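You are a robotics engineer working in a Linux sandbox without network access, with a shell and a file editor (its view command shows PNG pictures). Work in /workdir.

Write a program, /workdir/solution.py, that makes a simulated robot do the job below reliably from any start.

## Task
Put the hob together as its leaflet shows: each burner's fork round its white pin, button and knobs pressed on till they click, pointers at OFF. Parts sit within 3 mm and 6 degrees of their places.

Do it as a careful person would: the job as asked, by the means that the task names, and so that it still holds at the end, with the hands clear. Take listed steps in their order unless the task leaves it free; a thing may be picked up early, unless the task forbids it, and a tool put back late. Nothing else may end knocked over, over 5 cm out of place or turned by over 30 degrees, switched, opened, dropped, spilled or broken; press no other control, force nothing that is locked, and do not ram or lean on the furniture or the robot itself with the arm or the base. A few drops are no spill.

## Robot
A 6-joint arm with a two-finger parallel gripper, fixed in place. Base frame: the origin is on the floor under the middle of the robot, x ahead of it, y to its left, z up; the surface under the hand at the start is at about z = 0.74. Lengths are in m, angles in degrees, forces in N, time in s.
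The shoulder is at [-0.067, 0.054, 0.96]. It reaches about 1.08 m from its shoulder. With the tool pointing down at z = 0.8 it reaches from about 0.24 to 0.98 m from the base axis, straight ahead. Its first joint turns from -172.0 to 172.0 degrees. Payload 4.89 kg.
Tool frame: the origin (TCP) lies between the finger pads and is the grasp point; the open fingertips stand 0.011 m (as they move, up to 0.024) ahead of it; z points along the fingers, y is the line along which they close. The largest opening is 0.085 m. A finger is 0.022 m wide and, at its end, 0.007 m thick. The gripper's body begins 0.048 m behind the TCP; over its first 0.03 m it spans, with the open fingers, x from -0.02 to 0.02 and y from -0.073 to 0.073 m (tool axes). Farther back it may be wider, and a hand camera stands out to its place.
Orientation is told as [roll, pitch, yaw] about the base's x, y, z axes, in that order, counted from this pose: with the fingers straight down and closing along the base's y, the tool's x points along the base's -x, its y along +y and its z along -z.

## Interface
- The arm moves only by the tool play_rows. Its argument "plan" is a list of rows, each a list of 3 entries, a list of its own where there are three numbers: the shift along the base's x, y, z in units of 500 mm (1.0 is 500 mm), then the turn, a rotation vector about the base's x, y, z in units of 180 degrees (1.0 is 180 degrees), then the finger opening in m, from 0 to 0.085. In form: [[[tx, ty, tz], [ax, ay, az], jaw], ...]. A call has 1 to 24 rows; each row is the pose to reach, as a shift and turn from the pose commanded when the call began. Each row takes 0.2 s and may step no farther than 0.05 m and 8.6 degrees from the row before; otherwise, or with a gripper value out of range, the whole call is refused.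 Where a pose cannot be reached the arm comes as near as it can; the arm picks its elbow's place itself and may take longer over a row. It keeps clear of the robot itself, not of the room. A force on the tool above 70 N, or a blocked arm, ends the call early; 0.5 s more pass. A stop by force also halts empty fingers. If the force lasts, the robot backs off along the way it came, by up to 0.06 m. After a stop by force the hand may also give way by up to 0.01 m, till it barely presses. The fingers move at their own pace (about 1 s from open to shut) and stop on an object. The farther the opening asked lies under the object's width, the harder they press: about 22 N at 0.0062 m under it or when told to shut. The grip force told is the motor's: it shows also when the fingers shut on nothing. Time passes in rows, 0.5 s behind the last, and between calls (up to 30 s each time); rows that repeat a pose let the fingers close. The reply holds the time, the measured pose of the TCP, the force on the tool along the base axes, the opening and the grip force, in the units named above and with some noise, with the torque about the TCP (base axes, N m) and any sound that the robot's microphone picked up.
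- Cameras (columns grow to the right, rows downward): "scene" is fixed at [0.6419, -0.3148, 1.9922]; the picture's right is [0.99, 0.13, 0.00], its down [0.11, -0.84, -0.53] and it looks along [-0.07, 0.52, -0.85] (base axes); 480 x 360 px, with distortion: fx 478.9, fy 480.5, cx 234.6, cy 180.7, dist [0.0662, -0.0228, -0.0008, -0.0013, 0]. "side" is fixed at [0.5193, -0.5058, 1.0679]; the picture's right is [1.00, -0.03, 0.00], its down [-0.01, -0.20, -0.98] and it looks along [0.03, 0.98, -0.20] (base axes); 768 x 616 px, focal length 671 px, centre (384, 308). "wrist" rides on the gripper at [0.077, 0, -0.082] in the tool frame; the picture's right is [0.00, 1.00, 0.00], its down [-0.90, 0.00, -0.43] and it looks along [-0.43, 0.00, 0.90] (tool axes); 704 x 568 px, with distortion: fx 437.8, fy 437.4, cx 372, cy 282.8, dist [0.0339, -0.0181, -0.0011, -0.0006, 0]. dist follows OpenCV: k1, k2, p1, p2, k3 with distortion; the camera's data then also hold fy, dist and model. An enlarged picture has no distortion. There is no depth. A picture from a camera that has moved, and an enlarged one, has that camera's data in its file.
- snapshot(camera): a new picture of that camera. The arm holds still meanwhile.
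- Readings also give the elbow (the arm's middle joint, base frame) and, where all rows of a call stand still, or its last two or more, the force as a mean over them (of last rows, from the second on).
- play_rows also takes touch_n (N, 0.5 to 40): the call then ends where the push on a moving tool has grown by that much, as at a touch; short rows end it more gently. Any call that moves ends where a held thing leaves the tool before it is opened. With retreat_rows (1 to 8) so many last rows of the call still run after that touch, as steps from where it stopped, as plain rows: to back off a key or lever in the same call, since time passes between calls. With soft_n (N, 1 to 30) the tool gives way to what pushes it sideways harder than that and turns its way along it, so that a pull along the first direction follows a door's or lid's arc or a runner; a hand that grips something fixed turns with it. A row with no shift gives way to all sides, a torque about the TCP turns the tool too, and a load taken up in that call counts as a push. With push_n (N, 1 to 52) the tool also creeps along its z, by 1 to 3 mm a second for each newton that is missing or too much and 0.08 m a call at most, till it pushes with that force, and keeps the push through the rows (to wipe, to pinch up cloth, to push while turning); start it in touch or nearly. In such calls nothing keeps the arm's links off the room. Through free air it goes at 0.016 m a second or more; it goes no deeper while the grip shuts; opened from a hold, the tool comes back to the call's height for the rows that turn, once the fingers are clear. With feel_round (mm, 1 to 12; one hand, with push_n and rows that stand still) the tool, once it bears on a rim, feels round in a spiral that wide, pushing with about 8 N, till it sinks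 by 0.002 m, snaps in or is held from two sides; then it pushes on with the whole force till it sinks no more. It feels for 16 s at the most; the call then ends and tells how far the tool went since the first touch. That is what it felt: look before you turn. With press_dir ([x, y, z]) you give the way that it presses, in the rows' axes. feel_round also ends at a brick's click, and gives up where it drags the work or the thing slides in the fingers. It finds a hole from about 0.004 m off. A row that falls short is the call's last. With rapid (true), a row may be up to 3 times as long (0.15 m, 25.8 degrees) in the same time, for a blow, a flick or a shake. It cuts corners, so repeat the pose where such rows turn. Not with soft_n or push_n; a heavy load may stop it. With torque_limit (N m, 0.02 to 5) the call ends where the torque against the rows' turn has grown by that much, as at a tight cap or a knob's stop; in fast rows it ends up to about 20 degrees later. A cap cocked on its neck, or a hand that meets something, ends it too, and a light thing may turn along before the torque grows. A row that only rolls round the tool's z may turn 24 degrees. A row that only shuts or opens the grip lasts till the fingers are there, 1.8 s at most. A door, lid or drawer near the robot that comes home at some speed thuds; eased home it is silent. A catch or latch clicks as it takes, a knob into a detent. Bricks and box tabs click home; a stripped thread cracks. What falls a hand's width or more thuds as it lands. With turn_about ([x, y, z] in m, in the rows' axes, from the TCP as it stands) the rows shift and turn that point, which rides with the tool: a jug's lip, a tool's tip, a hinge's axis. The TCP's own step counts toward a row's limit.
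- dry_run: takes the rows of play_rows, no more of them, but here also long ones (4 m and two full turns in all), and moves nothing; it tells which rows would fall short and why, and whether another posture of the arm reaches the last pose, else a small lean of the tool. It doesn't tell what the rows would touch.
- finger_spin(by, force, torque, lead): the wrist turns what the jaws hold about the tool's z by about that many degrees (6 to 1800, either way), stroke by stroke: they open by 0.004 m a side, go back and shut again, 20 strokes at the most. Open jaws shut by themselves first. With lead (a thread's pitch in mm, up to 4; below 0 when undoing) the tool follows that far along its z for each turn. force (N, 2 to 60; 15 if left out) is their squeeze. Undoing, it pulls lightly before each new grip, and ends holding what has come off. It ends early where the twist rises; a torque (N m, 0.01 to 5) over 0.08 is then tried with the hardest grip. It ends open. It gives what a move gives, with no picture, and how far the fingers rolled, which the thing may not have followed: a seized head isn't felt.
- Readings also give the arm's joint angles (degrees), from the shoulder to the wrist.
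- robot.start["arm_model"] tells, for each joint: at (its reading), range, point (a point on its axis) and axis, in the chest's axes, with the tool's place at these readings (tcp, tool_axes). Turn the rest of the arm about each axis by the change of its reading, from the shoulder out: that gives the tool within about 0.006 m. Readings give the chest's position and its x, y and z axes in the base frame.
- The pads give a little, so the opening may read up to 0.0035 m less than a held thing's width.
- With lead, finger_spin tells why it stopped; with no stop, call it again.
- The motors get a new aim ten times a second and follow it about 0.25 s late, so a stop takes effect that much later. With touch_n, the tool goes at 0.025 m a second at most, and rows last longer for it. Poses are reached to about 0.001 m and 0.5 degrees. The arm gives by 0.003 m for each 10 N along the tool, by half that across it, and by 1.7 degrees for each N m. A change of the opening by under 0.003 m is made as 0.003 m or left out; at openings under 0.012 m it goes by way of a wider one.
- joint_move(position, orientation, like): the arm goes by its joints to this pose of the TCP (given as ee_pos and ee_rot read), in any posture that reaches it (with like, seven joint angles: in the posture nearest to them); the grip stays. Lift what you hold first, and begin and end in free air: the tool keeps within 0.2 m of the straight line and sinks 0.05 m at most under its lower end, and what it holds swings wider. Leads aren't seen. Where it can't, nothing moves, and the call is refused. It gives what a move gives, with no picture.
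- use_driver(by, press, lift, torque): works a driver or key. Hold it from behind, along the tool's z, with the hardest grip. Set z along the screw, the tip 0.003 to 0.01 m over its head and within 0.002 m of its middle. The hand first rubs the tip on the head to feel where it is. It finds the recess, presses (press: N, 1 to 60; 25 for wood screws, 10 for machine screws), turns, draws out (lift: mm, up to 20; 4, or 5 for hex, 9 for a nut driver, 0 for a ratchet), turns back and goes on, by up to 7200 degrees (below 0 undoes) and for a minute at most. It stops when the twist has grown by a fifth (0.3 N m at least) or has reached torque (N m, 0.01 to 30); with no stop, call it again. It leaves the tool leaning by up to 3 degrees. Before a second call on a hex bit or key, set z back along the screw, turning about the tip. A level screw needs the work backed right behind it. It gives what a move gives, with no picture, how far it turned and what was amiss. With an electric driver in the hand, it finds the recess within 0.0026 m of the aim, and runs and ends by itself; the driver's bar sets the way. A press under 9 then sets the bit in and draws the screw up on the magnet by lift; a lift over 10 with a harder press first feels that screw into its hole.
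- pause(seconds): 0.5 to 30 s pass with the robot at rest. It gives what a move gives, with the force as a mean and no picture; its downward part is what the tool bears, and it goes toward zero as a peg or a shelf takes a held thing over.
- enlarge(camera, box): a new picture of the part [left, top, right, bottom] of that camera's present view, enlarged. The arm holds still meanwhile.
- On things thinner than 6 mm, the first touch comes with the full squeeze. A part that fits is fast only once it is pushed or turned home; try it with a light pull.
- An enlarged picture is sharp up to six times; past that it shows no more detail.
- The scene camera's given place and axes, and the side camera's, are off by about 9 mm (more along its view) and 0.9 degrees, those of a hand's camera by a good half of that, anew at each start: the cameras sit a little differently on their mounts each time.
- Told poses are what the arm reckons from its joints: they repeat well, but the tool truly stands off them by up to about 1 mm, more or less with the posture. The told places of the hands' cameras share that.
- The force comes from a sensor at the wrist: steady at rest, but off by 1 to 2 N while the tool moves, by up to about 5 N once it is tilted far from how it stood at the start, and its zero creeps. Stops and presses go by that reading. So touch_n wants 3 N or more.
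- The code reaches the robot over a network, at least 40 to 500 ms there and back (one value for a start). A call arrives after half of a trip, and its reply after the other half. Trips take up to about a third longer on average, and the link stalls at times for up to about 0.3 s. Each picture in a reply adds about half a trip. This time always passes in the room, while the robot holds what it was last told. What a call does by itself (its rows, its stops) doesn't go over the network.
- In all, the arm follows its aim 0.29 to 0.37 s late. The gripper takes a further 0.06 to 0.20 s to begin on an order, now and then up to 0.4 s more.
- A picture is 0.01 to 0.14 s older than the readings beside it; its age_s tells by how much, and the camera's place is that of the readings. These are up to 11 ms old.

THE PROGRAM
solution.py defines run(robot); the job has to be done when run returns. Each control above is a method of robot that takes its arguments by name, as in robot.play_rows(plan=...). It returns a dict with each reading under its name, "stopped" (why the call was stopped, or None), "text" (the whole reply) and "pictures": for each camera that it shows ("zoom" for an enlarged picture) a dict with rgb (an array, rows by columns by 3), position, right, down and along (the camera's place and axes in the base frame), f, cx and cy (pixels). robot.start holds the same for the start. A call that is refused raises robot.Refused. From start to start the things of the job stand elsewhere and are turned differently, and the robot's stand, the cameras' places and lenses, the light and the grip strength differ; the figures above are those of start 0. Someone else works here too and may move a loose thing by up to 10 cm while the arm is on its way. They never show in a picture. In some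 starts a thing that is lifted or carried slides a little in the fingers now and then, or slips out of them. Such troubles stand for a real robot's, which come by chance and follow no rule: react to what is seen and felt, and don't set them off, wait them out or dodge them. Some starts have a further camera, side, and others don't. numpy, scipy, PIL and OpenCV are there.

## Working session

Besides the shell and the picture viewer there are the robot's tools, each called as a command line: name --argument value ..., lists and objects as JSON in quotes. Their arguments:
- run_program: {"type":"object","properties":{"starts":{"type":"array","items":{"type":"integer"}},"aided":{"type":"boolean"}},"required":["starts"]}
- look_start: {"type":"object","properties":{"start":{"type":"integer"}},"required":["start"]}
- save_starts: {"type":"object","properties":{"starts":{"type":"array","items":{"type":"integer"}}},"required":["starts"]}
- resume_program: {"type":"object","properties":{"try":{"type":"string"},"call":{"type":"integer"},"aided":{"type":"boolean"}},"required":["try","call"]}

Start 0 reads:
clock: 0.0
ee_pos: [0.1707, 0.5982, 1.0417]
ee_rot: [0.0, 0.0, 0.0]
force: [0.0, 0.0, 0.0]
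ft_torque: [0.0, 0.0, 0.0]
gripper_width: 0.0853
grasp_force: 0.0
joint angles: [66.8, 15.2, 0.0, 87.6, 102.8, 90.0, 66.8]
elbow: [0.0968, 0.105, 1.37]
chest position: [-0.0001, 0.0001, 0.9601]
chest axes: [[1.0, 0.0, 0.0], [0.0, 1.0, 0.0], [0.0, 0.0, 1.0]]
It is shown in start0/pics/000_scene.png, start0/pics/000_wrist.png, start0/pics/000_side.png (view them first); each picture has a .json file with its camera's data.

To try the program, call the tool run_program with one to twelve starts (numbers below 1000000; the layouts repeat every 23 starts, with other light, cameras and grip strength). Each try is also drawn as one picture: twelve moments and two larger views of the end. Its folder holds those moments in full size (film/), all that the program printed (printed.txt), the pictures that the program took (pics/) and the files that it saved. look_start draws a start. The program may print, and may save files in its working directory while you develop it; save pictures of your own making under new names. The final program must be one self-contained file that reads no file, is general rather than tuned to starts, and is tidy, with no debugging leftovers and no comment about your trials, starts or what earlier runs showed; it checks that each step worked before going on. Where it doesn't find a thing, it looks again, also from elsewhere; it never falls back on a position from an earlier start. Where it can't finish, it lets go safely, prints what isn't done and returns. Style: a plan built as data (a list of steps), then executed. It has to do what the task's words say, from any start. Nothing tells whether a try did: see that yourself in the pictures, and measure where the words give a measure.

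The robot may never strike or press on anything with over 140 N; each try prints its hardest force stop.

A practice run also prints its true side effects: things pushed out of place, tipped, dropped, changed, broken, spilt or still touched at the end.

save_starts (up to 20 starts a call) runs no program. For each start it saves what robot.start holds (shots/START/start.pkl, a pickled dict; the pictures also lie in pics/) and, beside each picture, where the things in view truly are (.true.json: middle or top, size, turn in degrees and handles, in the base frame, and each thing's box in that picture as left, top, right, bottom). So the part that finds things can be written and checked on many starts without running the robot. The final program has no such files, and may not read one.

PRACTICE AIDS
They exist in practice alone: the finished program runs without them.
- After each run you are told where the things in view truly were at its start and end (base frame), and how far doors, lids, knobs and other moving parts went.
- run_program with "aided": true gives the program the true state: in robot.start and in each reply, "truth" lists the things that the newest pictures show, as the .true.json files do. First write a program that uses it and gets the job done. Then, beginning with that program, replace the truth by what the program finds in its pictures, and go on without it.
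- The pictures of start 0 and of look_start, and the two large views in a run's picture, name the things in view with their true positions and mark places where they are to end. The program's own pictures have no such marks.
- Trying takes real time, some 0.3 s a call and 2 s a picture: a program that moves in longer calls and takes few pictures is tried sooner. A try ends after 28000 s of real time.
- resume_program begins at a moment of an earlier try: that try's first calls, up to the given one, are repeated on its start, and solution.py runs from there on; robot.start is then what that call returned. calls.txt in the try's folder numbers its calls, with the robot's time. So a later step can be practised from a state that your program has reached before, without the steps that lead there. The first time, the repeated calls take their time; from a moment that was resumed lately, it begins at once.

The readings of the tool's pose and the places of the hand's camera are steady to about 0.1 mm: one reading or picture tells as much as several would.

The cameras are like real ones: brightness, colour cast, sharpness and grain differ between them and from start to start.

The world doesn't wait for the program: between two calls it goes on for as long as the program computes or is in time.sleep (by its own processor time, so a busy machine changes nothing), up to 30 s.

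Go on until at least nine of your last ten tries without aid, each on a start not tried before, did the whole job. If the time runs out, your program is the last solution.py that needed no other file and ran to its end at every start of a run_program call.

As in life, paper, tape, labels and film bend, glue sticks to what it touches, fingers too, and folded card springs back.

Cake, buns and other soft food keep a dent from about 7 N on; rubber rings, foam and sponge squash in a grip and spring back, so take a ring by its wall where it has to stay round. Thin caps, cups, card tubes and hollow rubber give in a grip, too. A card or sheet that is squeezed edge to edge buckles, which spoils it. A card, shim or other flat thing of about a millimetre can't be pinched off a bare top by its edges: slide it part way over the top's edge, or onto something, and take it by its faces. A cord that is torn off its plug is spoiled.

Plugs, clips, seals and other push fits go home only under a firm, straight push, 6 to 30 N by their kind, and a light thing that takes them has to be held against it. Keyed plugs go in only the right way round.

```bash
cd /workdir; ls -laR . | head -50; cat start0/pics/*.json; nproc; free -g; python3 -V
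```

```text
.:
total 16
drwxr-xr-x  4 agent agent 4096 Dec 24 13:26 .
drwxr-xr-x 22 root  root  4096 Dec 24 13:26 ..
drwxr-xr-x  2 agent agent 4096 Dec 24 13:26 pics
drwxr-xr-x  3 agent agent 4096 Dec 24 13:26 start0

./pics:
total 8
drwxr-xr-x 2 agent agent 4096 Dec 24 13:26 .
drwxr-xr-x 4 agent agent 4096 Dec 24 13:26 ..

./start0:
total 12
drwxr-xr-x 3 agent agent 4096 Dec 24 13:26 .
drwxr-xr-x 4 agent agent 4096 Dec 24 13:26 ..
drwxr-xr-x 2 agent agent 4096 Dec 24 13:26 pics

./start0/pics:
total 1252
drwxr-xr-x 2 agent agent   4096 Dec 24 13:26 .
drwxr-xr-x 3 agent agent   4096 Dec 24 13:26 ..
-rw-r--r-- 1 agent agent    276 Jan  1  1970 000_scene.json
-rw-r--r-- 1 agent agent 287357 Jan  1  1970 000_scene.png
-rw-r--r-- 1 agent agent    199 Jan  1  1970 000_side.json
-rw-r--r-- 1 agent agent 546968 Jan  1  1970 000_side.png
-rw-r--r-- 1 agent agent    275 Jan  1  1970 000_wrist.json
-rw-r--r-- 1 agent agent 419917 Jan  1  1970 000_wrist.png
{"position": [0.6419, -0.3148, 1.9922], "right": [0.9917, 0.1287, 0.0], "down": [0.1092, -0.8418, -0.5287], "along": [-0.068, 0.5243, -0.8488], "f": 478.9, "cx": 234.6, "cy": 180.7, "fy": 480.5, "dist": [0.0662, -0.0228, -0.0008, -0.0013, 0], "model": "radial", "age_s": 0.08}{"position": [0.5193, -0.5058, 1.0679], "right": [0.9995, -0.0316, 0.0], "down": [-0.0065, -0.2046, -0.9788], "along": [0.0309, 0.9783, -0.2047], "f": 671.2, "cx": 384.0, "cy": 308.0, "age_s": 0.103}{"position": [0.0944, 0.5981, 1.1231], "right": [-0.0011, 1.0, 0.0003], "down": [0.9025, 0.0009, 0.4307], "along": [0.4307, 0.0008, -0.9025], "f": 437.8, "cx": 372.0, "cy": 282.8, "fy": 437.4, "dist": [0.0339, -0.0181, -0.0011, -0.0006, 0], "model": "radial", "age_s": 0.086}2
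               total        used        free      shared  buff/cache   available
Mem:               3           0           3           0           0           3
Swap:              0           0           0
Python 3.13.15
```

View /workdir/start0/pics/000_scene.png

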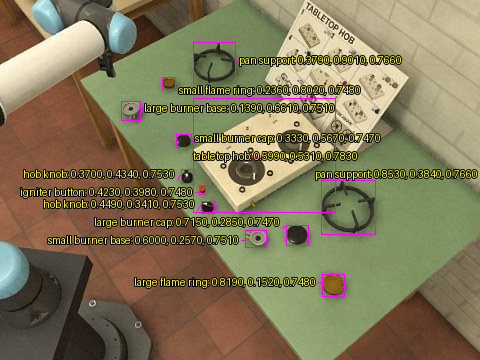

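View /workdir/start0/pics/000_wrist.png

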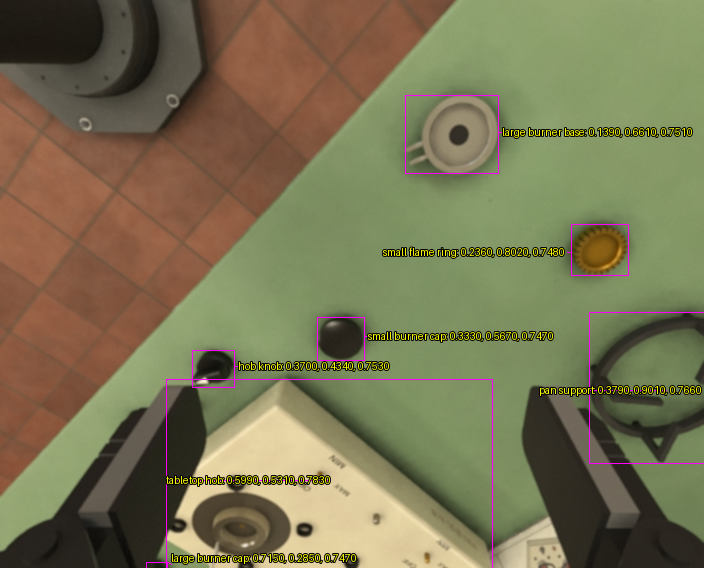

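View /workdir/start0/pics/000_side.png

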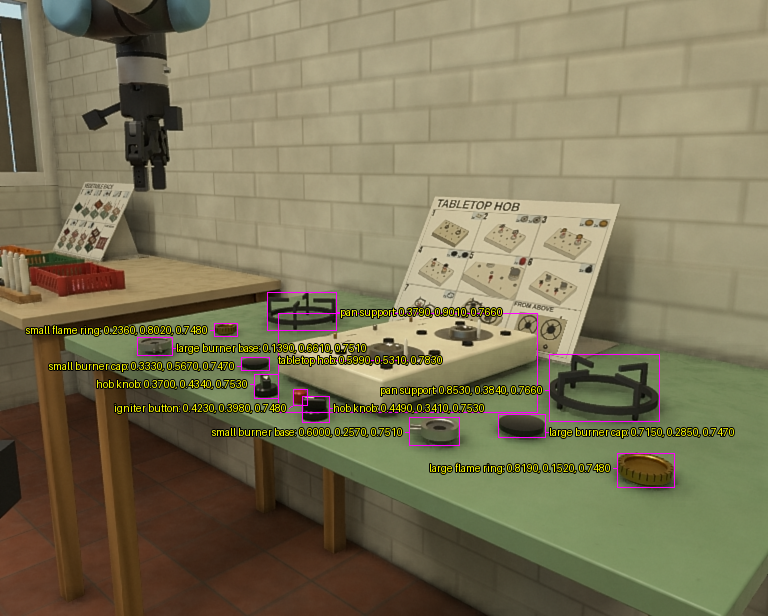

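save_starts --starts '[0,1,2,3,4,5,6,7,8,9,10,11]'

```text
shots/0: start.pkl, pics/000_scene.true.json, pics/000_wrist.true.json, pics/000_side.true.json
shots/1: start.pkl, pics/000_scene.true.json, pics/000_wrist.true.json, pics/000_side.true.json
shots/2: start.pkl, pics/000_scene.true.json, pics/000_wrist.true.json, pics/000_side.true.json
shots/3: start.pkl, pics/000_scene.true.json, pics/000_wrist.true.json, pics/000_side.true.json
shots/4: start.pkl, pics/000_scene.true.json, pics/000_wrist.true.json, pics/000_side.true.json
shots/5: start.pkl, pics/000_scene.true.json, pics/000_wrist.true.json, pics/000_side.true.json
shots/6: start.pkl, pics/000_scene.true.json, pics/000_wrist.true.json, pics/000_side.true.json
shots/7: start.pkl, pics/000_scene.true.json, pics/000_wrist.true.json, pics/000_side.true.json
shots/8: start.pkl, pics/000_scene.true.json, pics/000_wrist.true.json, pics/000_side.true.json
shots/9: start.pkl, pics/000_scene.true.json, pics/000_wrist.true.json, pics/000_side.true.json
shots/10: start.pkl, pics/000_scene.true.json, pics/000_wrist.true.json, pics/000_side.true.json
shots/11: start.pkl, pics/000_scene.true.json, pics/000_wrist.true.json, pics/000_side.true.json
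```

```bash
cd /workdir; ls -R shots | head -30; cat shots/0/pics/*scene.true.json; python3 -c "
import pickle
d=pickle.load(open('shots/0/start.pkl','rb'))
for k,v in d.items():
    if k!='pictures': print(k, v)
    else:
        for c,p in v.items(): print(c,{a:(b if a!='rgb' else b.shape) for a,b in p.items()})
"; pip list 2>/dev/null
```

```text
shots:
0
1
10
11
2
3
4
5
6
7
8
9

shots/0:
pics
start.pkl

shots/0/pics:
000_scene.json
000_scene.png
000_scene.true.json
000_side.json
000_side.png
000_side.true.json
000_wrist.json
000_wrist.png
000_wrist.true.json

shots/1:
{"time_s": 0.0, "things": [{"name": "tabletop hob", "centre": [0.599, 0.531, 0.783], "size": [0.36, 0.26, 0.086], "yaw": -138.0, "tilt": 0, "foot_top_z": [0.74, 0.826], "box": [193, 98, 335, 212]}, {"name": "small burner base", "centre": [0.6, 0.257, 0.751], "size": [0.046, 0.06, 0.022], "yaw": 79.0, "tilt": 0, "foot_top_z": [0.74, 0.762], "box": [245, 230, 266, 247]}, {"name": "small flame ring", "centre": [0.236, 0.802, 0.748], "size": [0.044, 0.044, 0.016], "yaw": -166.0, "tilt": 0, "foot_top_z": [0.74, 0.756], "box": [162, 77, 175, 89]}, {"name": "small burner cap", "centre": [0.333, 0.567, 0.747], "size": [0.046, 0.046, 0.014], "yaw": -163.0, "tilt": 0, "foot_top_z": [0.74, 0.753], "box": [176, 134, 191, 147]}, {"name": "pan support", "centre": [0.379, 0.901, 0.766], "size": [0.145, 0.145, 0.053], "yaw": -51.0, "tilt": 0, "foot_top_z": [0.74, 0.793], "box": [193, 42, 235, 83]}, {"name": "large burner base", "centre": [0.139, 0.661, 0.751], "size": [0.058, 0.072, 0.022], "yaw": -157.0, "tilt": 0, "foot_top_z": [0.74, 0.761], "box": [121, 101, 140, 120]}, {"name": "large flame ring", "centre": [0.819, 0.152, 0.748], "size": [0.056, 0.056, 0.016], "yaw": -64.0, "tilt": 0, "foot_top_z": [0.74, 0.756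], "box": [322, 274, 344, 296]}, {"name": "large burner cap", "centre": [0.715, 0.285, 0.747], "size": [0.058, 0.058, 0.014], "yaw": 25.0, "tilt": 0, "foot_top_z": [0.74, 0.753], "box": [286, 225, 308, 245]}, {"name": "pan support", "centre": [0.853, 0.384, 0.766], "size": [0.145, 0.145, 0.053], "yaw": -117.0, "tilt": 0, "foot_top_z": [0.74, 0.793], "box": [321, 180, 375, 234]}, {"name": "hob knob", "centre": [0.37, 0.434, 0.753], "size": [0.035, 0.035, 0.027], "yaw": -163.0, "tilt": 0, "foot_top_z": [0.74, 0.767], "box": [181, 169, 193, 183]}, {"name": "hob knob", "centre": [0.449, 0.341, 0.753], "size": [0.035, 0.035, 0.027], "yaw": 85.0, "tilt": 0, "foot_top_z": [0.74, 0.767], "box": [201, 201, 214, 213]}, {"name": "igniter button", "centre": [0.423, 0.398, 0.748], "size": [0.02, 0.02, 0.017], "yaw": -47.0, "tilt": 0, "foot_top_z": [0.74, 0.757], "box": [199, 185, 205, 194]}]}stopped None
text clock: 0.0
ee_pos: [0.1707, 0.5982, 1.0417]
ee_rot: [0.0, 0.0, 0.0]
force: [0.0, 0.0, 0.0]
ft_torque: [0.0, 0.0, 0.0]
gripper_width: 0.0853
grasp_force: 0.0
joint angles: [66.8, 15.2, 0.0, 87.6, 102.8, 90.0, 66.8]
elbow: [0.0968, 0.105, 1.37]
chest position: [-0.0001, 0.0001, 0.9601]
chest axes: [[1.0, 0.0, 0.0], [0.0, 1.0, 0.0], [0.0, 0.0, 1.0]]
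clock 0.0
ee_pos [0.1707, 0.5982, 1.0417]
ee_rot [0.0, 0.0, 0.0]
force [0.0, 0.0, 0.0]
ft_torque [0.0, 0.0, 0.0]
gripper_width 0.0853
grasp_force 0.0
joint angles [66.8, 15.2, 0.0, 87.6, 102.8, 90.0, 66.8]
elbow [0.0968, 0.105, 1.37]
chest position [-0.0001, 0.0001, 0.9601]
chest axes [[1.0, 0.0, 0.0], [0.0, 1.0, 0.0], [0.0, 0.0, 1.0]]
scene {'position': array([ 0.6419, -0.3148,  1.9922]), 'right': array([0.9917, 0.1287, 0.    ]), 'down': array([ 0.1092, -0.8418, -0.5287]), 'along': array([-0.068 ,  0.5243, -0.8488]), 'f': 478.9, 'cx': 234.6, 'cy': 180.7, 'fy': 480.5, 'dist': array([ 0.0662, -0.0228, -0.0008, -0.0013,  0.    ]), 'model': 'radial', 'age_s': 0.08, 'rgb': (360, 480, 3)}
wrist {'position': array([0.0944, 0.5981, 1.1231]), 'right': array([-1.1e-03,  1.0e+00,  3.0e-04]), 'down': array([9.025e-01, 9.000e-04, 4.307e-01]), 'along': array([ 4.307e-01,  8.000e-04, -9.025e-01]), 'f': 437.8, 'cx': 372.0, 'cy': 282.8, 'fy': 437.4, 'dist': array([ 0.0339, -0.0181, -0.0011, -0.0006,  0.    ]), 'model': 'radial', 'age_s': 0.086, 'rgb': (568, 704, 3)}
side {'position': array([ 0.5193, -0.5058,  1.0679]), 'right': array([ 0.9995, -0.0316,  0.    ]), 'down': array([-0.0065, -0.2046, -0.9788]), 'along': array([ 0.0309,  0.9783, -0.2047]), 'f': 671.2, 'cx': 384.0, 'cy': 308.0, 'age_s': 0.103, 'rgb': (616, 768, 3)}
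arm_model {'at': [66.77, 15.16, 0.0, 87.59, 102.76, 90.02, 66.75], 'range': [[-170.0, 170.0], [-95.0, 112.0], [0.0, 0.0], [2.0, 164.0], [-66.0, 273.0], [-170.0, 170.0], [-175.0, 175.0]], 'point': [[0.06, 0.0, 0.0], [-0.0668, 0.0544, 0.0], [-0.0668, 0.0544, 0.0], [0.0974, 0.1049, 0.4102], [0.2482, 0.4562, 0.3236], [0.1315, 0.5063, 0.3236], [0.171, 0.5982, 0.2237]], 'axis': [[0.0, 0.0, 1.0], [-0.9189, 0.3944, 0.0], [0.0, 0.0, 0.0], [-0.9189, 0.3944, 0.0], [0.9189, -0.3944, 0.0], [-0.3944, -0.9189, -0.0001], [0.0004, -0.0001, -1.0]], 'slides': [False, False, False, False, False, False, False], 'tcp': [0.171, 0.5982, 0.0816], 'tool_axes': [[-1.0, -0.0003, -0.0004], [-0.0003, 1.0, -0.0001], [0.0004, -0.0001, -1.0]]}
```

save_starts --starts '[12,13,14,15,16,17,18,19,20,21,22]'

```text
shots/12: start.pkl, pics/000_scene.true.json, pics/000_wrist.true.json, pics/000_side.true.json
shots/13: start.pkl, pics/000_scene.true.json, pics/000_wrist.true.json, pics/000_side.true.json
shots/14: start.pkl, pics/000_scene.true.json, pics/000_wrist.true.json, pics/000_side.true.json
shots/15: start.pkl, pics/000_scene.true.json, pics/000_wrist.true.json, pics/000_side.true.json
shots/16: start.pkl, pics/000_scene.true.json, pics/000_wrist.true.json, pics/000_side.true.json
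shots/17: start.pkl, pics/000_scene.true.json, pics/000_wrist.true.json, pics/000_side.true.json
shots/18: start.pkl, pics/000_scene.true.json, pics/000_wrist.true.json, pics/000_side.true.json
shots/19: start.pkl, pics/000_scene.true.json, pics/000_wrist.true.json, pics/000_side.true.json
shots/20: start.pkl, pics/000_scene.true.json, pics/000_wrist.true.json, pics/000_side.true.json
shots/21: start.pkl, pics/000_scene.true.json, pics/000_wrist.true.json, pics/000_side.true.json
shots/22: start.pkl, pics/000_scene.true.json, pics/000_wrist.true.json, pics/000_side.true.json
```

```bash
cd /workdir; cat > solution.py <<'E'
def run(robot):
    r=robot.enlarge(camera="side", box=[385,185,625,365])
    print(r["text"]); print({k:v for k,v in r["pictures"]["zoom"].items() if k!='rgb'}, r["pictures"]["zoom"]["rgb"].shape)
    r=robot.enlarge(camera="scene", box=[260,0,425,150])
    r=robot.enlarge(camera="scene", box=[190,95,340,215])
    r=robot.snapshot(camera="wrist")
    print(r)
    print([x for x in dir(robot)])
E
```

```text
(no output)
```

run_program --starts '[0]' --aided true

```text
start 0: the program ran to its end; ended at 1 s after 4 calls; force stops 0; side effects: none; picture: runs/003_start0/film.png
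truly, at the start (base frame, m): tabletop hob middle [0.599, 0.531, 0.783], turned -138.0 degrees; small burner base middle [0.6, 0.257, 0.751], turned 79.0 degrees; small flame ring middle [0.236, 0.802, 0.748], turned -166.0 degrees; small burner cap middle [0.333, 0.567, 0.747], turned -163.0 degrees; pan support middle [0.379, 0.901, 0.766], turned -51.0 degrees; large burner base middle [0.139, 0.661, 0.751], turned -157.0 degrees; large flame ring middle [0.819, 0.152, 0.748], turned -64.0 degrees; large burner cap middle [0.715, 0.285, 0.747], turned 25.0 degrees; pan support middle [0.853, 0.384, 0.766], turned -117.0 degrees; hob knob middle [0.37, 0.434, 0.753], turned -163.0 degrees; hob knob middle [0.449, 0.341, 0.753], turned 85.0 degrees; igniter button middle [0.423, 0.398, 0.748], turned -47.0 degrees
truly, at the end (base frame, m): tabletop hob middle [0.599, 0.531, 0.783], turned -138.0 degrees; small burner base middle [0.6, 0.257, 0.751], turned 79.0 degrees; small flame ring middle [0.236, 0.802, 0.748], turned -166.0 degrees; small burner cap middle [0.333, 0.567, 0.747], turned -163.0 degrees; pan support middle [0.379, 0.901, 0.766], turned -51.0 degrees; large burner base middle [0.139, 0.661, 0.751], turned -157.0 degrees; large flame ring middle [0.819, 0.152, 0.748], turned -64.0 degrees; large burner cap middle [0.715, 0.285, 0.747], turned 25.0 degrees; pan support middle [0.853, 0.384, 0.766], turned -117.0 degrees; hob knob middle [0.37, 0.434, 0.753], turned -163.0 degrees; hob knob middle [0.449, 0.341, 0.753], turned 85.0 degrees; igniter button middle [0.423, 0.398, 0.748], turned -47.0 degrees
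014], 'yaw': 25.0, 'tilt': 0, 'foot_top_z': [0.74, 0.753]}, {'name': 'pan support', 'centre': [0.853, 0.384, 0.766], 'size': [0.145, 0.145, 0.053], 'yaw': -117.0, 'tilt': 0, 'foot_top_z': [0.74, 0.793]}, {'name': 'hob knob', 'centre': [0.37, 0.434, 0.753], 'size': [0.035, 0.035, 0.027], 'yaw': -163.0, 'tilt': 0, 'foot_top_z': [0.74, 0.767]}, {'name': 'hob knob', 'centre': [0.449, 0.341, 0.753], 'size': [0.035, 0.035, 0.027], 'yaw': 85.0, 'tilt': 0, 'foot_top_z': [0.74, 0.767]}, {'name': 'igniter button', 'centre': [0.423, 0.398, 0.748], 'size': [0.02, 0.02, 0.017], 'yaw': -47.0, 'tilt': 0, 'foot_top_z': [0.74, 0.757]}], 'pictures': {'wrist': {'position': array([0.0944, 0.5981, 1.1231]), 'right': array([-1.1e-03,  1.0e+00,  3.0e-04]), 'down': array([9.025e-01, 9.000e-04, 4.307e-01]), 'along': array([ 4.307e-01,  7.000e-04, -9.025e-01]), 'f': 437.8, 'cx': 372.0, 'cy': 282.8, 'fy': 437.4, 'dist': array([ 0.0339, -0.0181, -0.0011, -0.0006,  0.    ]), 'model': 'radial', 'age_s': 0.098, 'rgb': array([[[ 35,  31,  24],
        [ 34,  29,  23],
        [ 35,  29,  23],
        ...,
        [149, 166, 113],
        [149, 167, 113],
        [149, 167, 113]],

       [[ 33,  30,  23],
        [ 34,  30,  23],
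        [ 35,  30,  24],
        ...,
        [148, 166, 113],
        [149, 167, 113],
        [148, 167, 112]],

       [[ 33,  29,  22],
        [ 34,  29,  23],
        [ 35,  29,  23],
        ...,
        [149, 168, 114],
        [149, 168, 114],
        [148, 167, 113]],

       ...,

       [[ 41,  36,  31],
        [ 41,  36,  31],
        [ 42,  37,  32],
        ...,
        [ 44,  40,  33],
        [ 45,  40,  34],
        [ 45,  41,  34]],

       [[ 40,  35,  30],
        [ 41,  35,  30],
        [ 42,  36,  31],
        ...,
        [ 46,  41,  34],
        [ 45,  40,  33],
        [ 45,  41,  33]],

       [[ 43,  37,  32],
        [ 42,  37,  31],
        [ 41,  36,  30],
        ...,
        [ 45,  41,  35],
        [ 43,  40,  33],
        [ 44,  40,  34]]], shape=(568, 704, 3), dtype=uint8)}}}
['Refused', '__class__', '__delattr__', '__dict__', '__dir__', '__doc__', '__eq__', '__firstlineno__', '__format__', '__ge__', '__getattr__', '__getattribute__', '__getstate__', '__gt__', '__hash__', '__init__', '__init_subclass__', '__le__', '__lt__', '__module__', '__ne__', '__new__', '__reduce__', '__reduce_ex__', '__repr__', '__setattr__', '__sizeof__', '__static_attributes__', '__str__', '__subclasshook__', '__weakref__', '_answer', '_n', 'start']
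```

```bash
cd /workdir; ls -R runs; head -c 2500 runs/003_start0/printed.txt; cat runs/003_start0/calls.txt
```

```text
runs:
003_start0

runs/003_start0:
calls.txt
film
film.png
pics
printed.txt
solution.py

runs/003_start0/film:
00_0s.png
01_0s.png
02_0s.png
03_0s.png
04_0s.png
05_0s.png
06_1s.png
07_1s.png
08_1s.png
09_1s.png
10_1s.png
11_1s.png

runs/003_start0/pics:
000_scene.json
000_scene.png
000_side.json
000_side.png
000_wrist.json
000_wrist.png
001_zoom.json
001_zoom.png
002_zoom.json
002_zoom.png
003_zoom.json
003_zoom.png
004_wrist.json
004_wrist.png
3.20 times; it has an f, cx and cy of its own
{'position': array([ 0.5193, -0.5058,  1.0679]), 'right': array([ 0.9995, -0.0316,  0.    ]), 'down': array([-0.0065, -0.2046, -0.9788]), 'along': array([ 0.0309,  0.9783, -0.2047]), 'f': 2147.7, 'cx': -3.2, 'cy': 413.6, 'age_s': 0.072} (616, 768, 3)
{'stopped': None, 'text': 'taken', 'taken': '', 'truth': [{'name': 'tabletop hob', 'centre': [0.599, 0.531, 0.783], 'size': [0.36, 0.26, 0.086], 'yaw': -138.0, 'tilt': 0, 'foot_top_z': [0.74, 0.826]}, {'name': 'small burner base', 'centre': [0.6, 0.257, 0.751], 'size': [0.046, 0.06, 0.022], 'yaw': 79.0, 'tilt': 0, 'foot_top_z': [0.74, 0.762]}, {'name': 'small flame ring', 'centre': [0.236, 0.802, 0.748], 'size': [0.044, 0.044, 0.016], 'yaw': -166.0, 'tilt': 0, 'foot_top_z': [0.74, 0.756]}, {'name': 'small burner cap', 'centre': [0.333, 0.567, 0.747], 'size': [0.046, 0.046, 0.014], 'yaw': -163.0, 'tilt': 0, 'foot_top_z': [0.74, 0.753]}, {'name': 'pan support', 'centre': [0.379, 0.901, 0.766], 'size': [0.145, 0.145, 0.053], 'yaw': -51.0, 'tilt': 0, 'foot_top_z': [0.74, 0.793]}, {'name': 'large burner base', 'centre': [0.139, 0.661, 0.751], 'size': [0.058, 0.072, 0.022], 'yaw': -157.0, 'tilt': 0, 'foot_top_z': [0.74, 0.761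]}, {'name': 'large flame ring', 'centre': [0.819, 0.152, 0.748], 'size': [0.056, 0.056, 0.016], 'yaw': -64.0, 'tilt': 0, 'foot_top_z': [0.74, 0.756]}, {'name': 'large burner cap', 'centre': [0.715, 0.285, 0.747], 'size': [0.058, 0.058, 0.014], 'yaw': 25.0, 'tilt': 0, 'foot_top_z': [0.74, 0.753]}, {'name': 'pan support', 'centre': [0.853, 0.384, 0.766], 'size': [0.145, 0.145, 0.053], 'yaw': -117.0, 'tilt': 0, 'foot_top_z': [0.74, 0.793]}, {'name': 'hob knob', 'centre': [0.37, 0.434, 0.753], 'size': [0.035, 0.035, 0.027], 'yaw': -163.0, 'tilt': 0, 'foot_top_z': [0.74, 0.767]}, {'name': 'hob knob', 'centre': [0.449, 0.341, 0.753], 'size': [0.035, 0.035, 0.027], 'yaw': 85.0, 'tilt': 0, 'foot_top_z': [0.74, 0.767]}, {'name': 'igniter button', 'centre': [0.423, 0.398, 0.748], 'size': [0.02, 0.02, 0.017], 'yaw': -47.0, 'tilt': 0, 'foot_top_z': [0.74, 0.757]}], 'pictures': {'wrist': {'position': array([0.0944, 0.5981, 1.1231]), 'right': array([-1.1e-03,  1.0e+00,  3.0e-04]), 'down': array([9.025e-01, 9.000e-04, 4.307e-01]), 'along': array([ 4.307e-01,  7.000e-04, -9.025e-01]), 'f': 437.8, 'cx': 372.0, 'cy': 282.8, 'fy': 437.4, 'dist': array([ 0.0339, -0.0181, -0.0011, -0.0006,  0.    ]), 'model': 'radial', 'age_s': 0.098, 'rgb': array([[[ 35,  31,  24],
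   1 0.2 s enlarge
2 0.5 s enlarge
3 0.8 s enlarge
4 1.1 s snapshot
```

View /workdir/runs/003_start0/film.png

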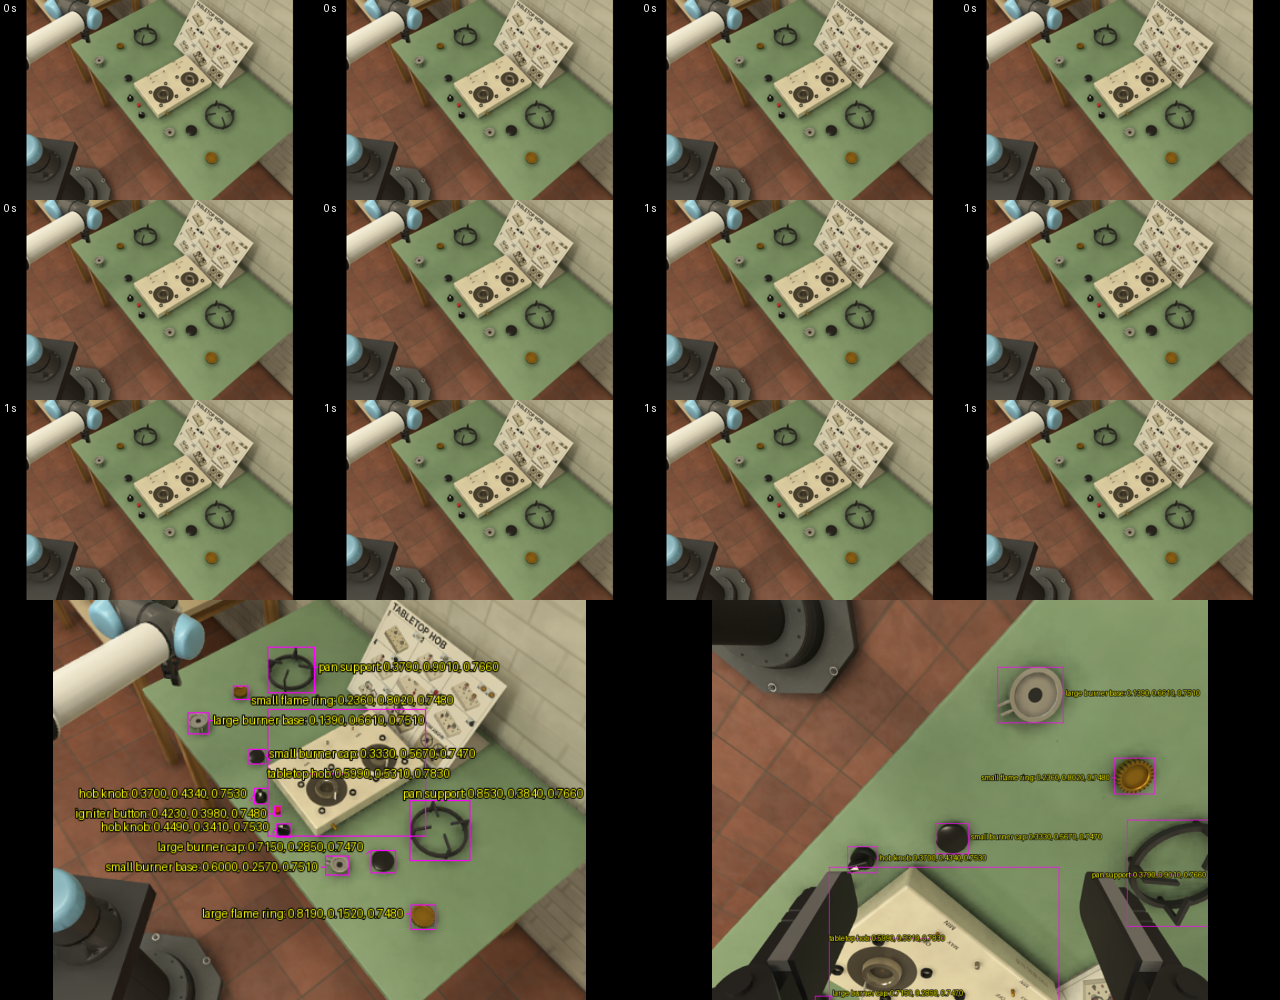

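View /workdir/runs/003_start0/pics/001_zoom.png

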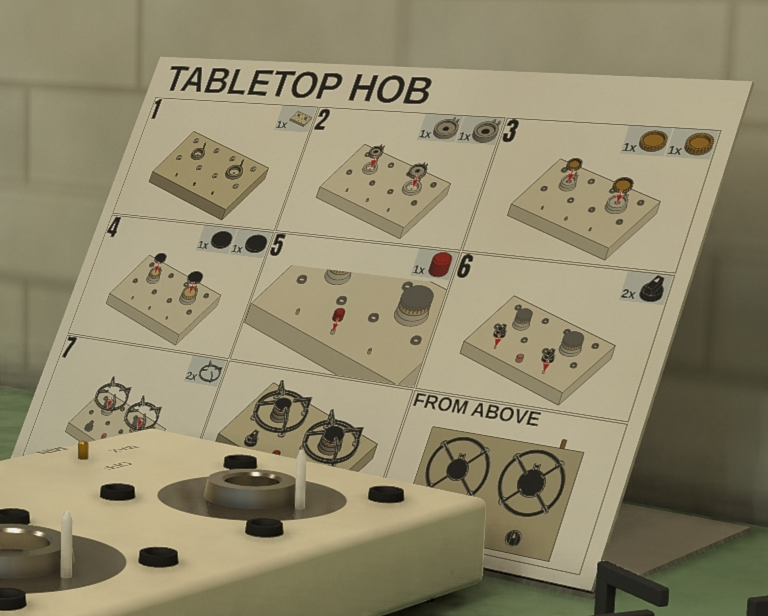

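View /workdir/runs/003_start0/pics/003_zoom.png

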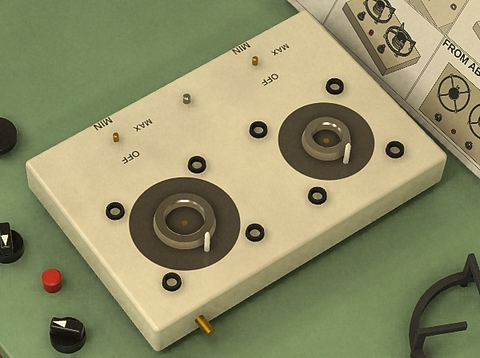

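```bash
cd /workdir; python3 -c "
import pickle,json,numpy as np,cv2,glob
ims=[]
for s in range(23):
    d=pickle.load(open(f'shots/{s}/start.pkl','rb'))
    t=json.load(open(f'shots/{s}/pics/000_scene.true.json'))['things']
    h=[x for x in t if 'tabletop' in x['name']][0]
    print(s,d['ee_pos'],d['ee_rot'],list(d['pictures']),h['centre'],h['size'],h['yaw'],h['foot_top_z'],len(t),d['chest position'], d['pictures']['scene']['position'],d['pictures']['scene']['rgb'].shape,d['pictures']['wrist']['rgb'].shape,d['pictures']['wrist']['f'])
    ims.append(cv2.resize(d['pictures']['scene']['rgb'],(480,360)))
ims.append(ims[0]*0)
for k in range(2):
    m=np.vstack([np.hstack(ims[k*12+i*4:k*12+i*4+4]) for i in range(3)])
    cv2.imwrite(f'pics/m{k}.png',m[:,:,::-1])
"
```

```text
0 [0.1707, 0.5982, 1.0417] [0.0, 0.0, 0.0] ['scene', 'wrist', 'side'] [0.599, 0.531, 0.783] [0.36, 0.26, 0.086] -138.0 [0.74, 0.826] 12 [-0.0001, 0.0001, 0.9601] [ 0.6419 -0.3148  1.9922] (360, 480, 3) (568, 704, 3) 437.8
1 [0.3964, 0.2829, 1.1116] [0.0, 0.0, 0.0] ['scene', 'wrist', 'side'] [0.556, 0.706, 0.783] [0.36, 0.26, 0.086] -54.0 [0.74, 0.826] 12 [-0.0001, 0.0001, 0.9601] [-0.2706  0.7478  1.5586] (360, 480, 3) (568, 704, 3) 437.8
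2 [0.3792, 0.2371, 1.0866] [0.0, -0.2, 0.0] ['scene', 'wrist', 'side'] [0.418, 0.713, 0.783] [0.36, 0.26, 0.086] -41.0 [0.74, 0.826] 12 [0.0, 0.0001, 0.9601] [-0.4699  0.794   1.4664] (360, 480, 3) (568, 704, 3) 437.8
3 [0.0341, 0.6421, 1.0287] [-0.1, 0.5, -0.1] ['scene', 'wrist', 'side'] [0.491, 0.569, 0.783] [0.36, 0.26, 0.086] -49.0 [0.74, 0.826] 12 [-0.0001, -0.0001, 0.9599] [ 0.8858 -0.1805  1.4392] (360, 480, 3) (568, 704, 3) 437.8
4 [0.4104, 0.1656, 1.0653] [-0.1, -0.3, 0.1] ['scene', 'wrist', 'side'] [0.485, 0.632, 0.783] [0.36, 0.26, 0.086] -48.0 [0.74, 0.826] 12 [0.0001, 0.0001, 0.96] [ 0.7958 -0.2474  1.4639] (360, 480, 3) (568, 704, 3) 437.8
5 [0.1656, 0.5227, 1.0163] [0.1, 0.0, 0.0] ['scene', 'wrist', 'side'] [0.605, 0.571, 0.783] [0.36, 0.26, 0.086] -136.0 [0.74, 0.826] 12 [0.0001, 0.0001, 0.9602] [ 0.7514 -0.5886  1.5755] (360, 480, 3) (568, 704, 3) 437.8
6 [0.3416, 0.5127, 1.0627] [0.0, 0.1, 0.0] ['scene', 'wrist', 'side'] [0.519, 0.673, 0.783] [0.36, 0.26, 0.086] -36.0 [0.74, 0.826] 12 [-0.0, 0.0, 0.9601] [-0.4138  0.7921  1.4899] (360, 480, 3) (568, 704, 3) 437.8
7 [0.4953, 0.302, 1.0807] [0.0, -0.1, 0.1] ['scene', 'wrist', 'side'] [0.53, 0.672, 0.783] [0.36, 0.26, 0.086] -45.0 [0.74, 0.826] 12 [0.0, -0.0001, 0.9599] [-0.4068  0.6676  1.4717] (360, 480, 3) (568, 704, 3) 437.8
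8 [0.2421, 0.5815, 1.0354] [0.0, 0.0, 0.0] ['scene', 'wrist', 'side'] [0.631, 0.618, 0.783] [0.36, 0.26, 0.086] -45.0 [0.74, 0.826] 12 [-0.0001, 0.0, 0.96] [ 0.967  -0.5175  1.6158] (360, 480, 3) (568, 704, 3) 437.8
9 [0.0092, 0.4544, 1.0953] [0.1, -0.2, -0.1] ['scene', 'wrist', 'side'] [0.412, 0.7, 0.783] [0.36, 0.26, 0.086] -52.0 [0.74, 0.826] 12 [0.0, -0.0002, 0.96] [ 0.3534 -0.2161  1.5031] (360, 480, 3) (568, 704, 3) 437.8
10 [0.4222, 0.1818, 1.0289] [0.0, 0.0, 0.0] ['scene', 'wrist', 'side'] [0.617, 0.635, 0.783] [0.36, 0.26, 0.086] -47.0 [0.74, 0.826] 12 [0.0001, -0.0002, 0.96] [-0.2535  1.0173  1.4158] (360, 480, 3) (568, 704, 3) 437.8
11 [0.5646, 0.1009, 1.0966] [0.0, 0.0, 0.0] ['scene', 'wrist', 'side'] [0.513, 0.59, 0.783] [0.36, 0.26, 0.086] 44.0 [0.74, 0.826] 12 [-0.0001, 0.0001, 0.9599] [-0.6912  0.6319  1.7468] (360, 480, 3) (568, 704, 3) 437.8
12 [0.3958, 0.3205, 1.0284] [0.0, 0.1, 0.0] ['scene', 'wrist', 'side'] [0.563, 0.642, 0.783] [0.36, 0.26, 0.086] -41.0 [0.74, 0.826] 12 [-0.0001, 0.0, 0.9601] [-0.7109  0.7474  1.6781] (360, 480, 3) (568, 704, 3) 437.8
13 [0.5272, 0.1081, 1.0442] [-0.1, 0.0, -0.1] ['scene', 'wrist', 'side'] [0.488, 0.586, 0.783] [0.36, 0.26, 0.086] -48.0 [0.74, 0.826] 12 [-0.0, -0.0001, 0.96] [-0.2072  0.5175  1.5911] (360, 480, 3) (568, 704, 3) 437.8
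14 [-0.051, 0.5018, 1.0961] [0.1, 0.0, 0.0] ['scene', 'wrist', 'side'] [0.503, 0.613, 0.783] [0.36, 0.26, 0.086] -128.0 [0.74, 0.826] 12 [0.0, 0.0, 0.9601] [-0.2611  0.868   1.6431] (360, 480, 3) (568, 704, 3) 437.8
15 [0.5637, 0.1958, 1.075] [0.0, 0.0, 0.0] ['scene', 'wrist', 'side'] [0.432, 0.589, 0.783] [0.36, 0.26, 0.086] -47.0 [0.74, 0.826] 12 [-0.0002, 0.0002, 0.96] [-0.3808  0.8831  1.5501] (360, 480, 3) (568, 704, 3) 437.8
16 [0.3796, 0.3279, 1.066] [0.1, 0.0, 0.1] ['scene', 'wrist', 'side'] [0.495, 0.636, 0.783] [0.36, 0.26, 0.086] -45.0 [0.74, 0.826] 12 [0.0002, 0.0, 0.9601] [-0.2174  0.7596  1.6322] (360, 480, 3) (568, 704, 3) 437.8
17 [0.1237, 0.4312, 1.0735] [-0.1, 0.0, 0.1] ['scene', 'wrist', 'side'] [0.497, 0.545, 0.783] [0.36, 0.26, 0.086] -44.0 [0.74, 0.826] 12 [0.0001, -0.0, 0.96] [ 0.514  -0.1921  1.6809] (360, 480, 3) (568, 704, 3) 437.8
18 [0.0914, 0.4233, 1.0507] [0.0, 0.1, 0.0] ['scene', 'wrist', 'side'] [0.463, 0.624, 0.783] [0.36, 0.26, 0.086] -44.0 [0.74, 0.826] 12 [0.0003, -0.0001, 0.9599] [ 0.6296 -0.1245  1.6211] (360, 480, 3) (568, 704, 3) 437.8
19 [0.4297, 0.3459, 1.0672] [0.0, 0.0, 0.0] ['scene', 'wrist', 'side'] [0.494, 0.705, 0.783] [0.36, 0.26, 0.086] 125.0 [0.74, 0.826] 12 [0.0001, -0.0001, 0.9602] [-0.3826  0.8732  1.4406] (360, 480, 3) (568, 704, 3) 437.8
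20 [0.4226, 0.3766, 1.0844] [-0.1, 0.0, 0.0] ['scene', 'wrist', 'side'] [0.436, 0.705, 0.783] [0.36, 0.26, 0.086] -47.0 [0.74, 0.826] 12 [0.0001, 0.0001, 0.9601] [0.8689 0.0291 1.5076] (360, 480, 3) (568, 704, 3) 437.8
21 [0.2611, 0.4265, 1.0271] [0.0, 0.0, 0.1] ['scene', 'wrist', 'side'] [0.488, 0.645, 0.783] [0.36, 0.26, 0.086] -138.0 [0.74, 0.826] 12 [-0.0, -0.0002, 0.9601] [ 0.7867 -0.6178  1.6423] (360, 480, 3) (568, 704, 3) 437.8
22 [0.0331, 0.6041, 1.0635] [0.0, 0.0, 0.0] ['scene', 'wrist', 'side'] [0.527, 0.673, 0.783] [0.36, 0.26, 0.086] -43.0 [0.74, 0.826] 12 [0.0002, -0.0001, 0.9601] [ 0.8446 -0.0573  1.5956] (360, 480, 3) (568, 704, 3) 437.8
```

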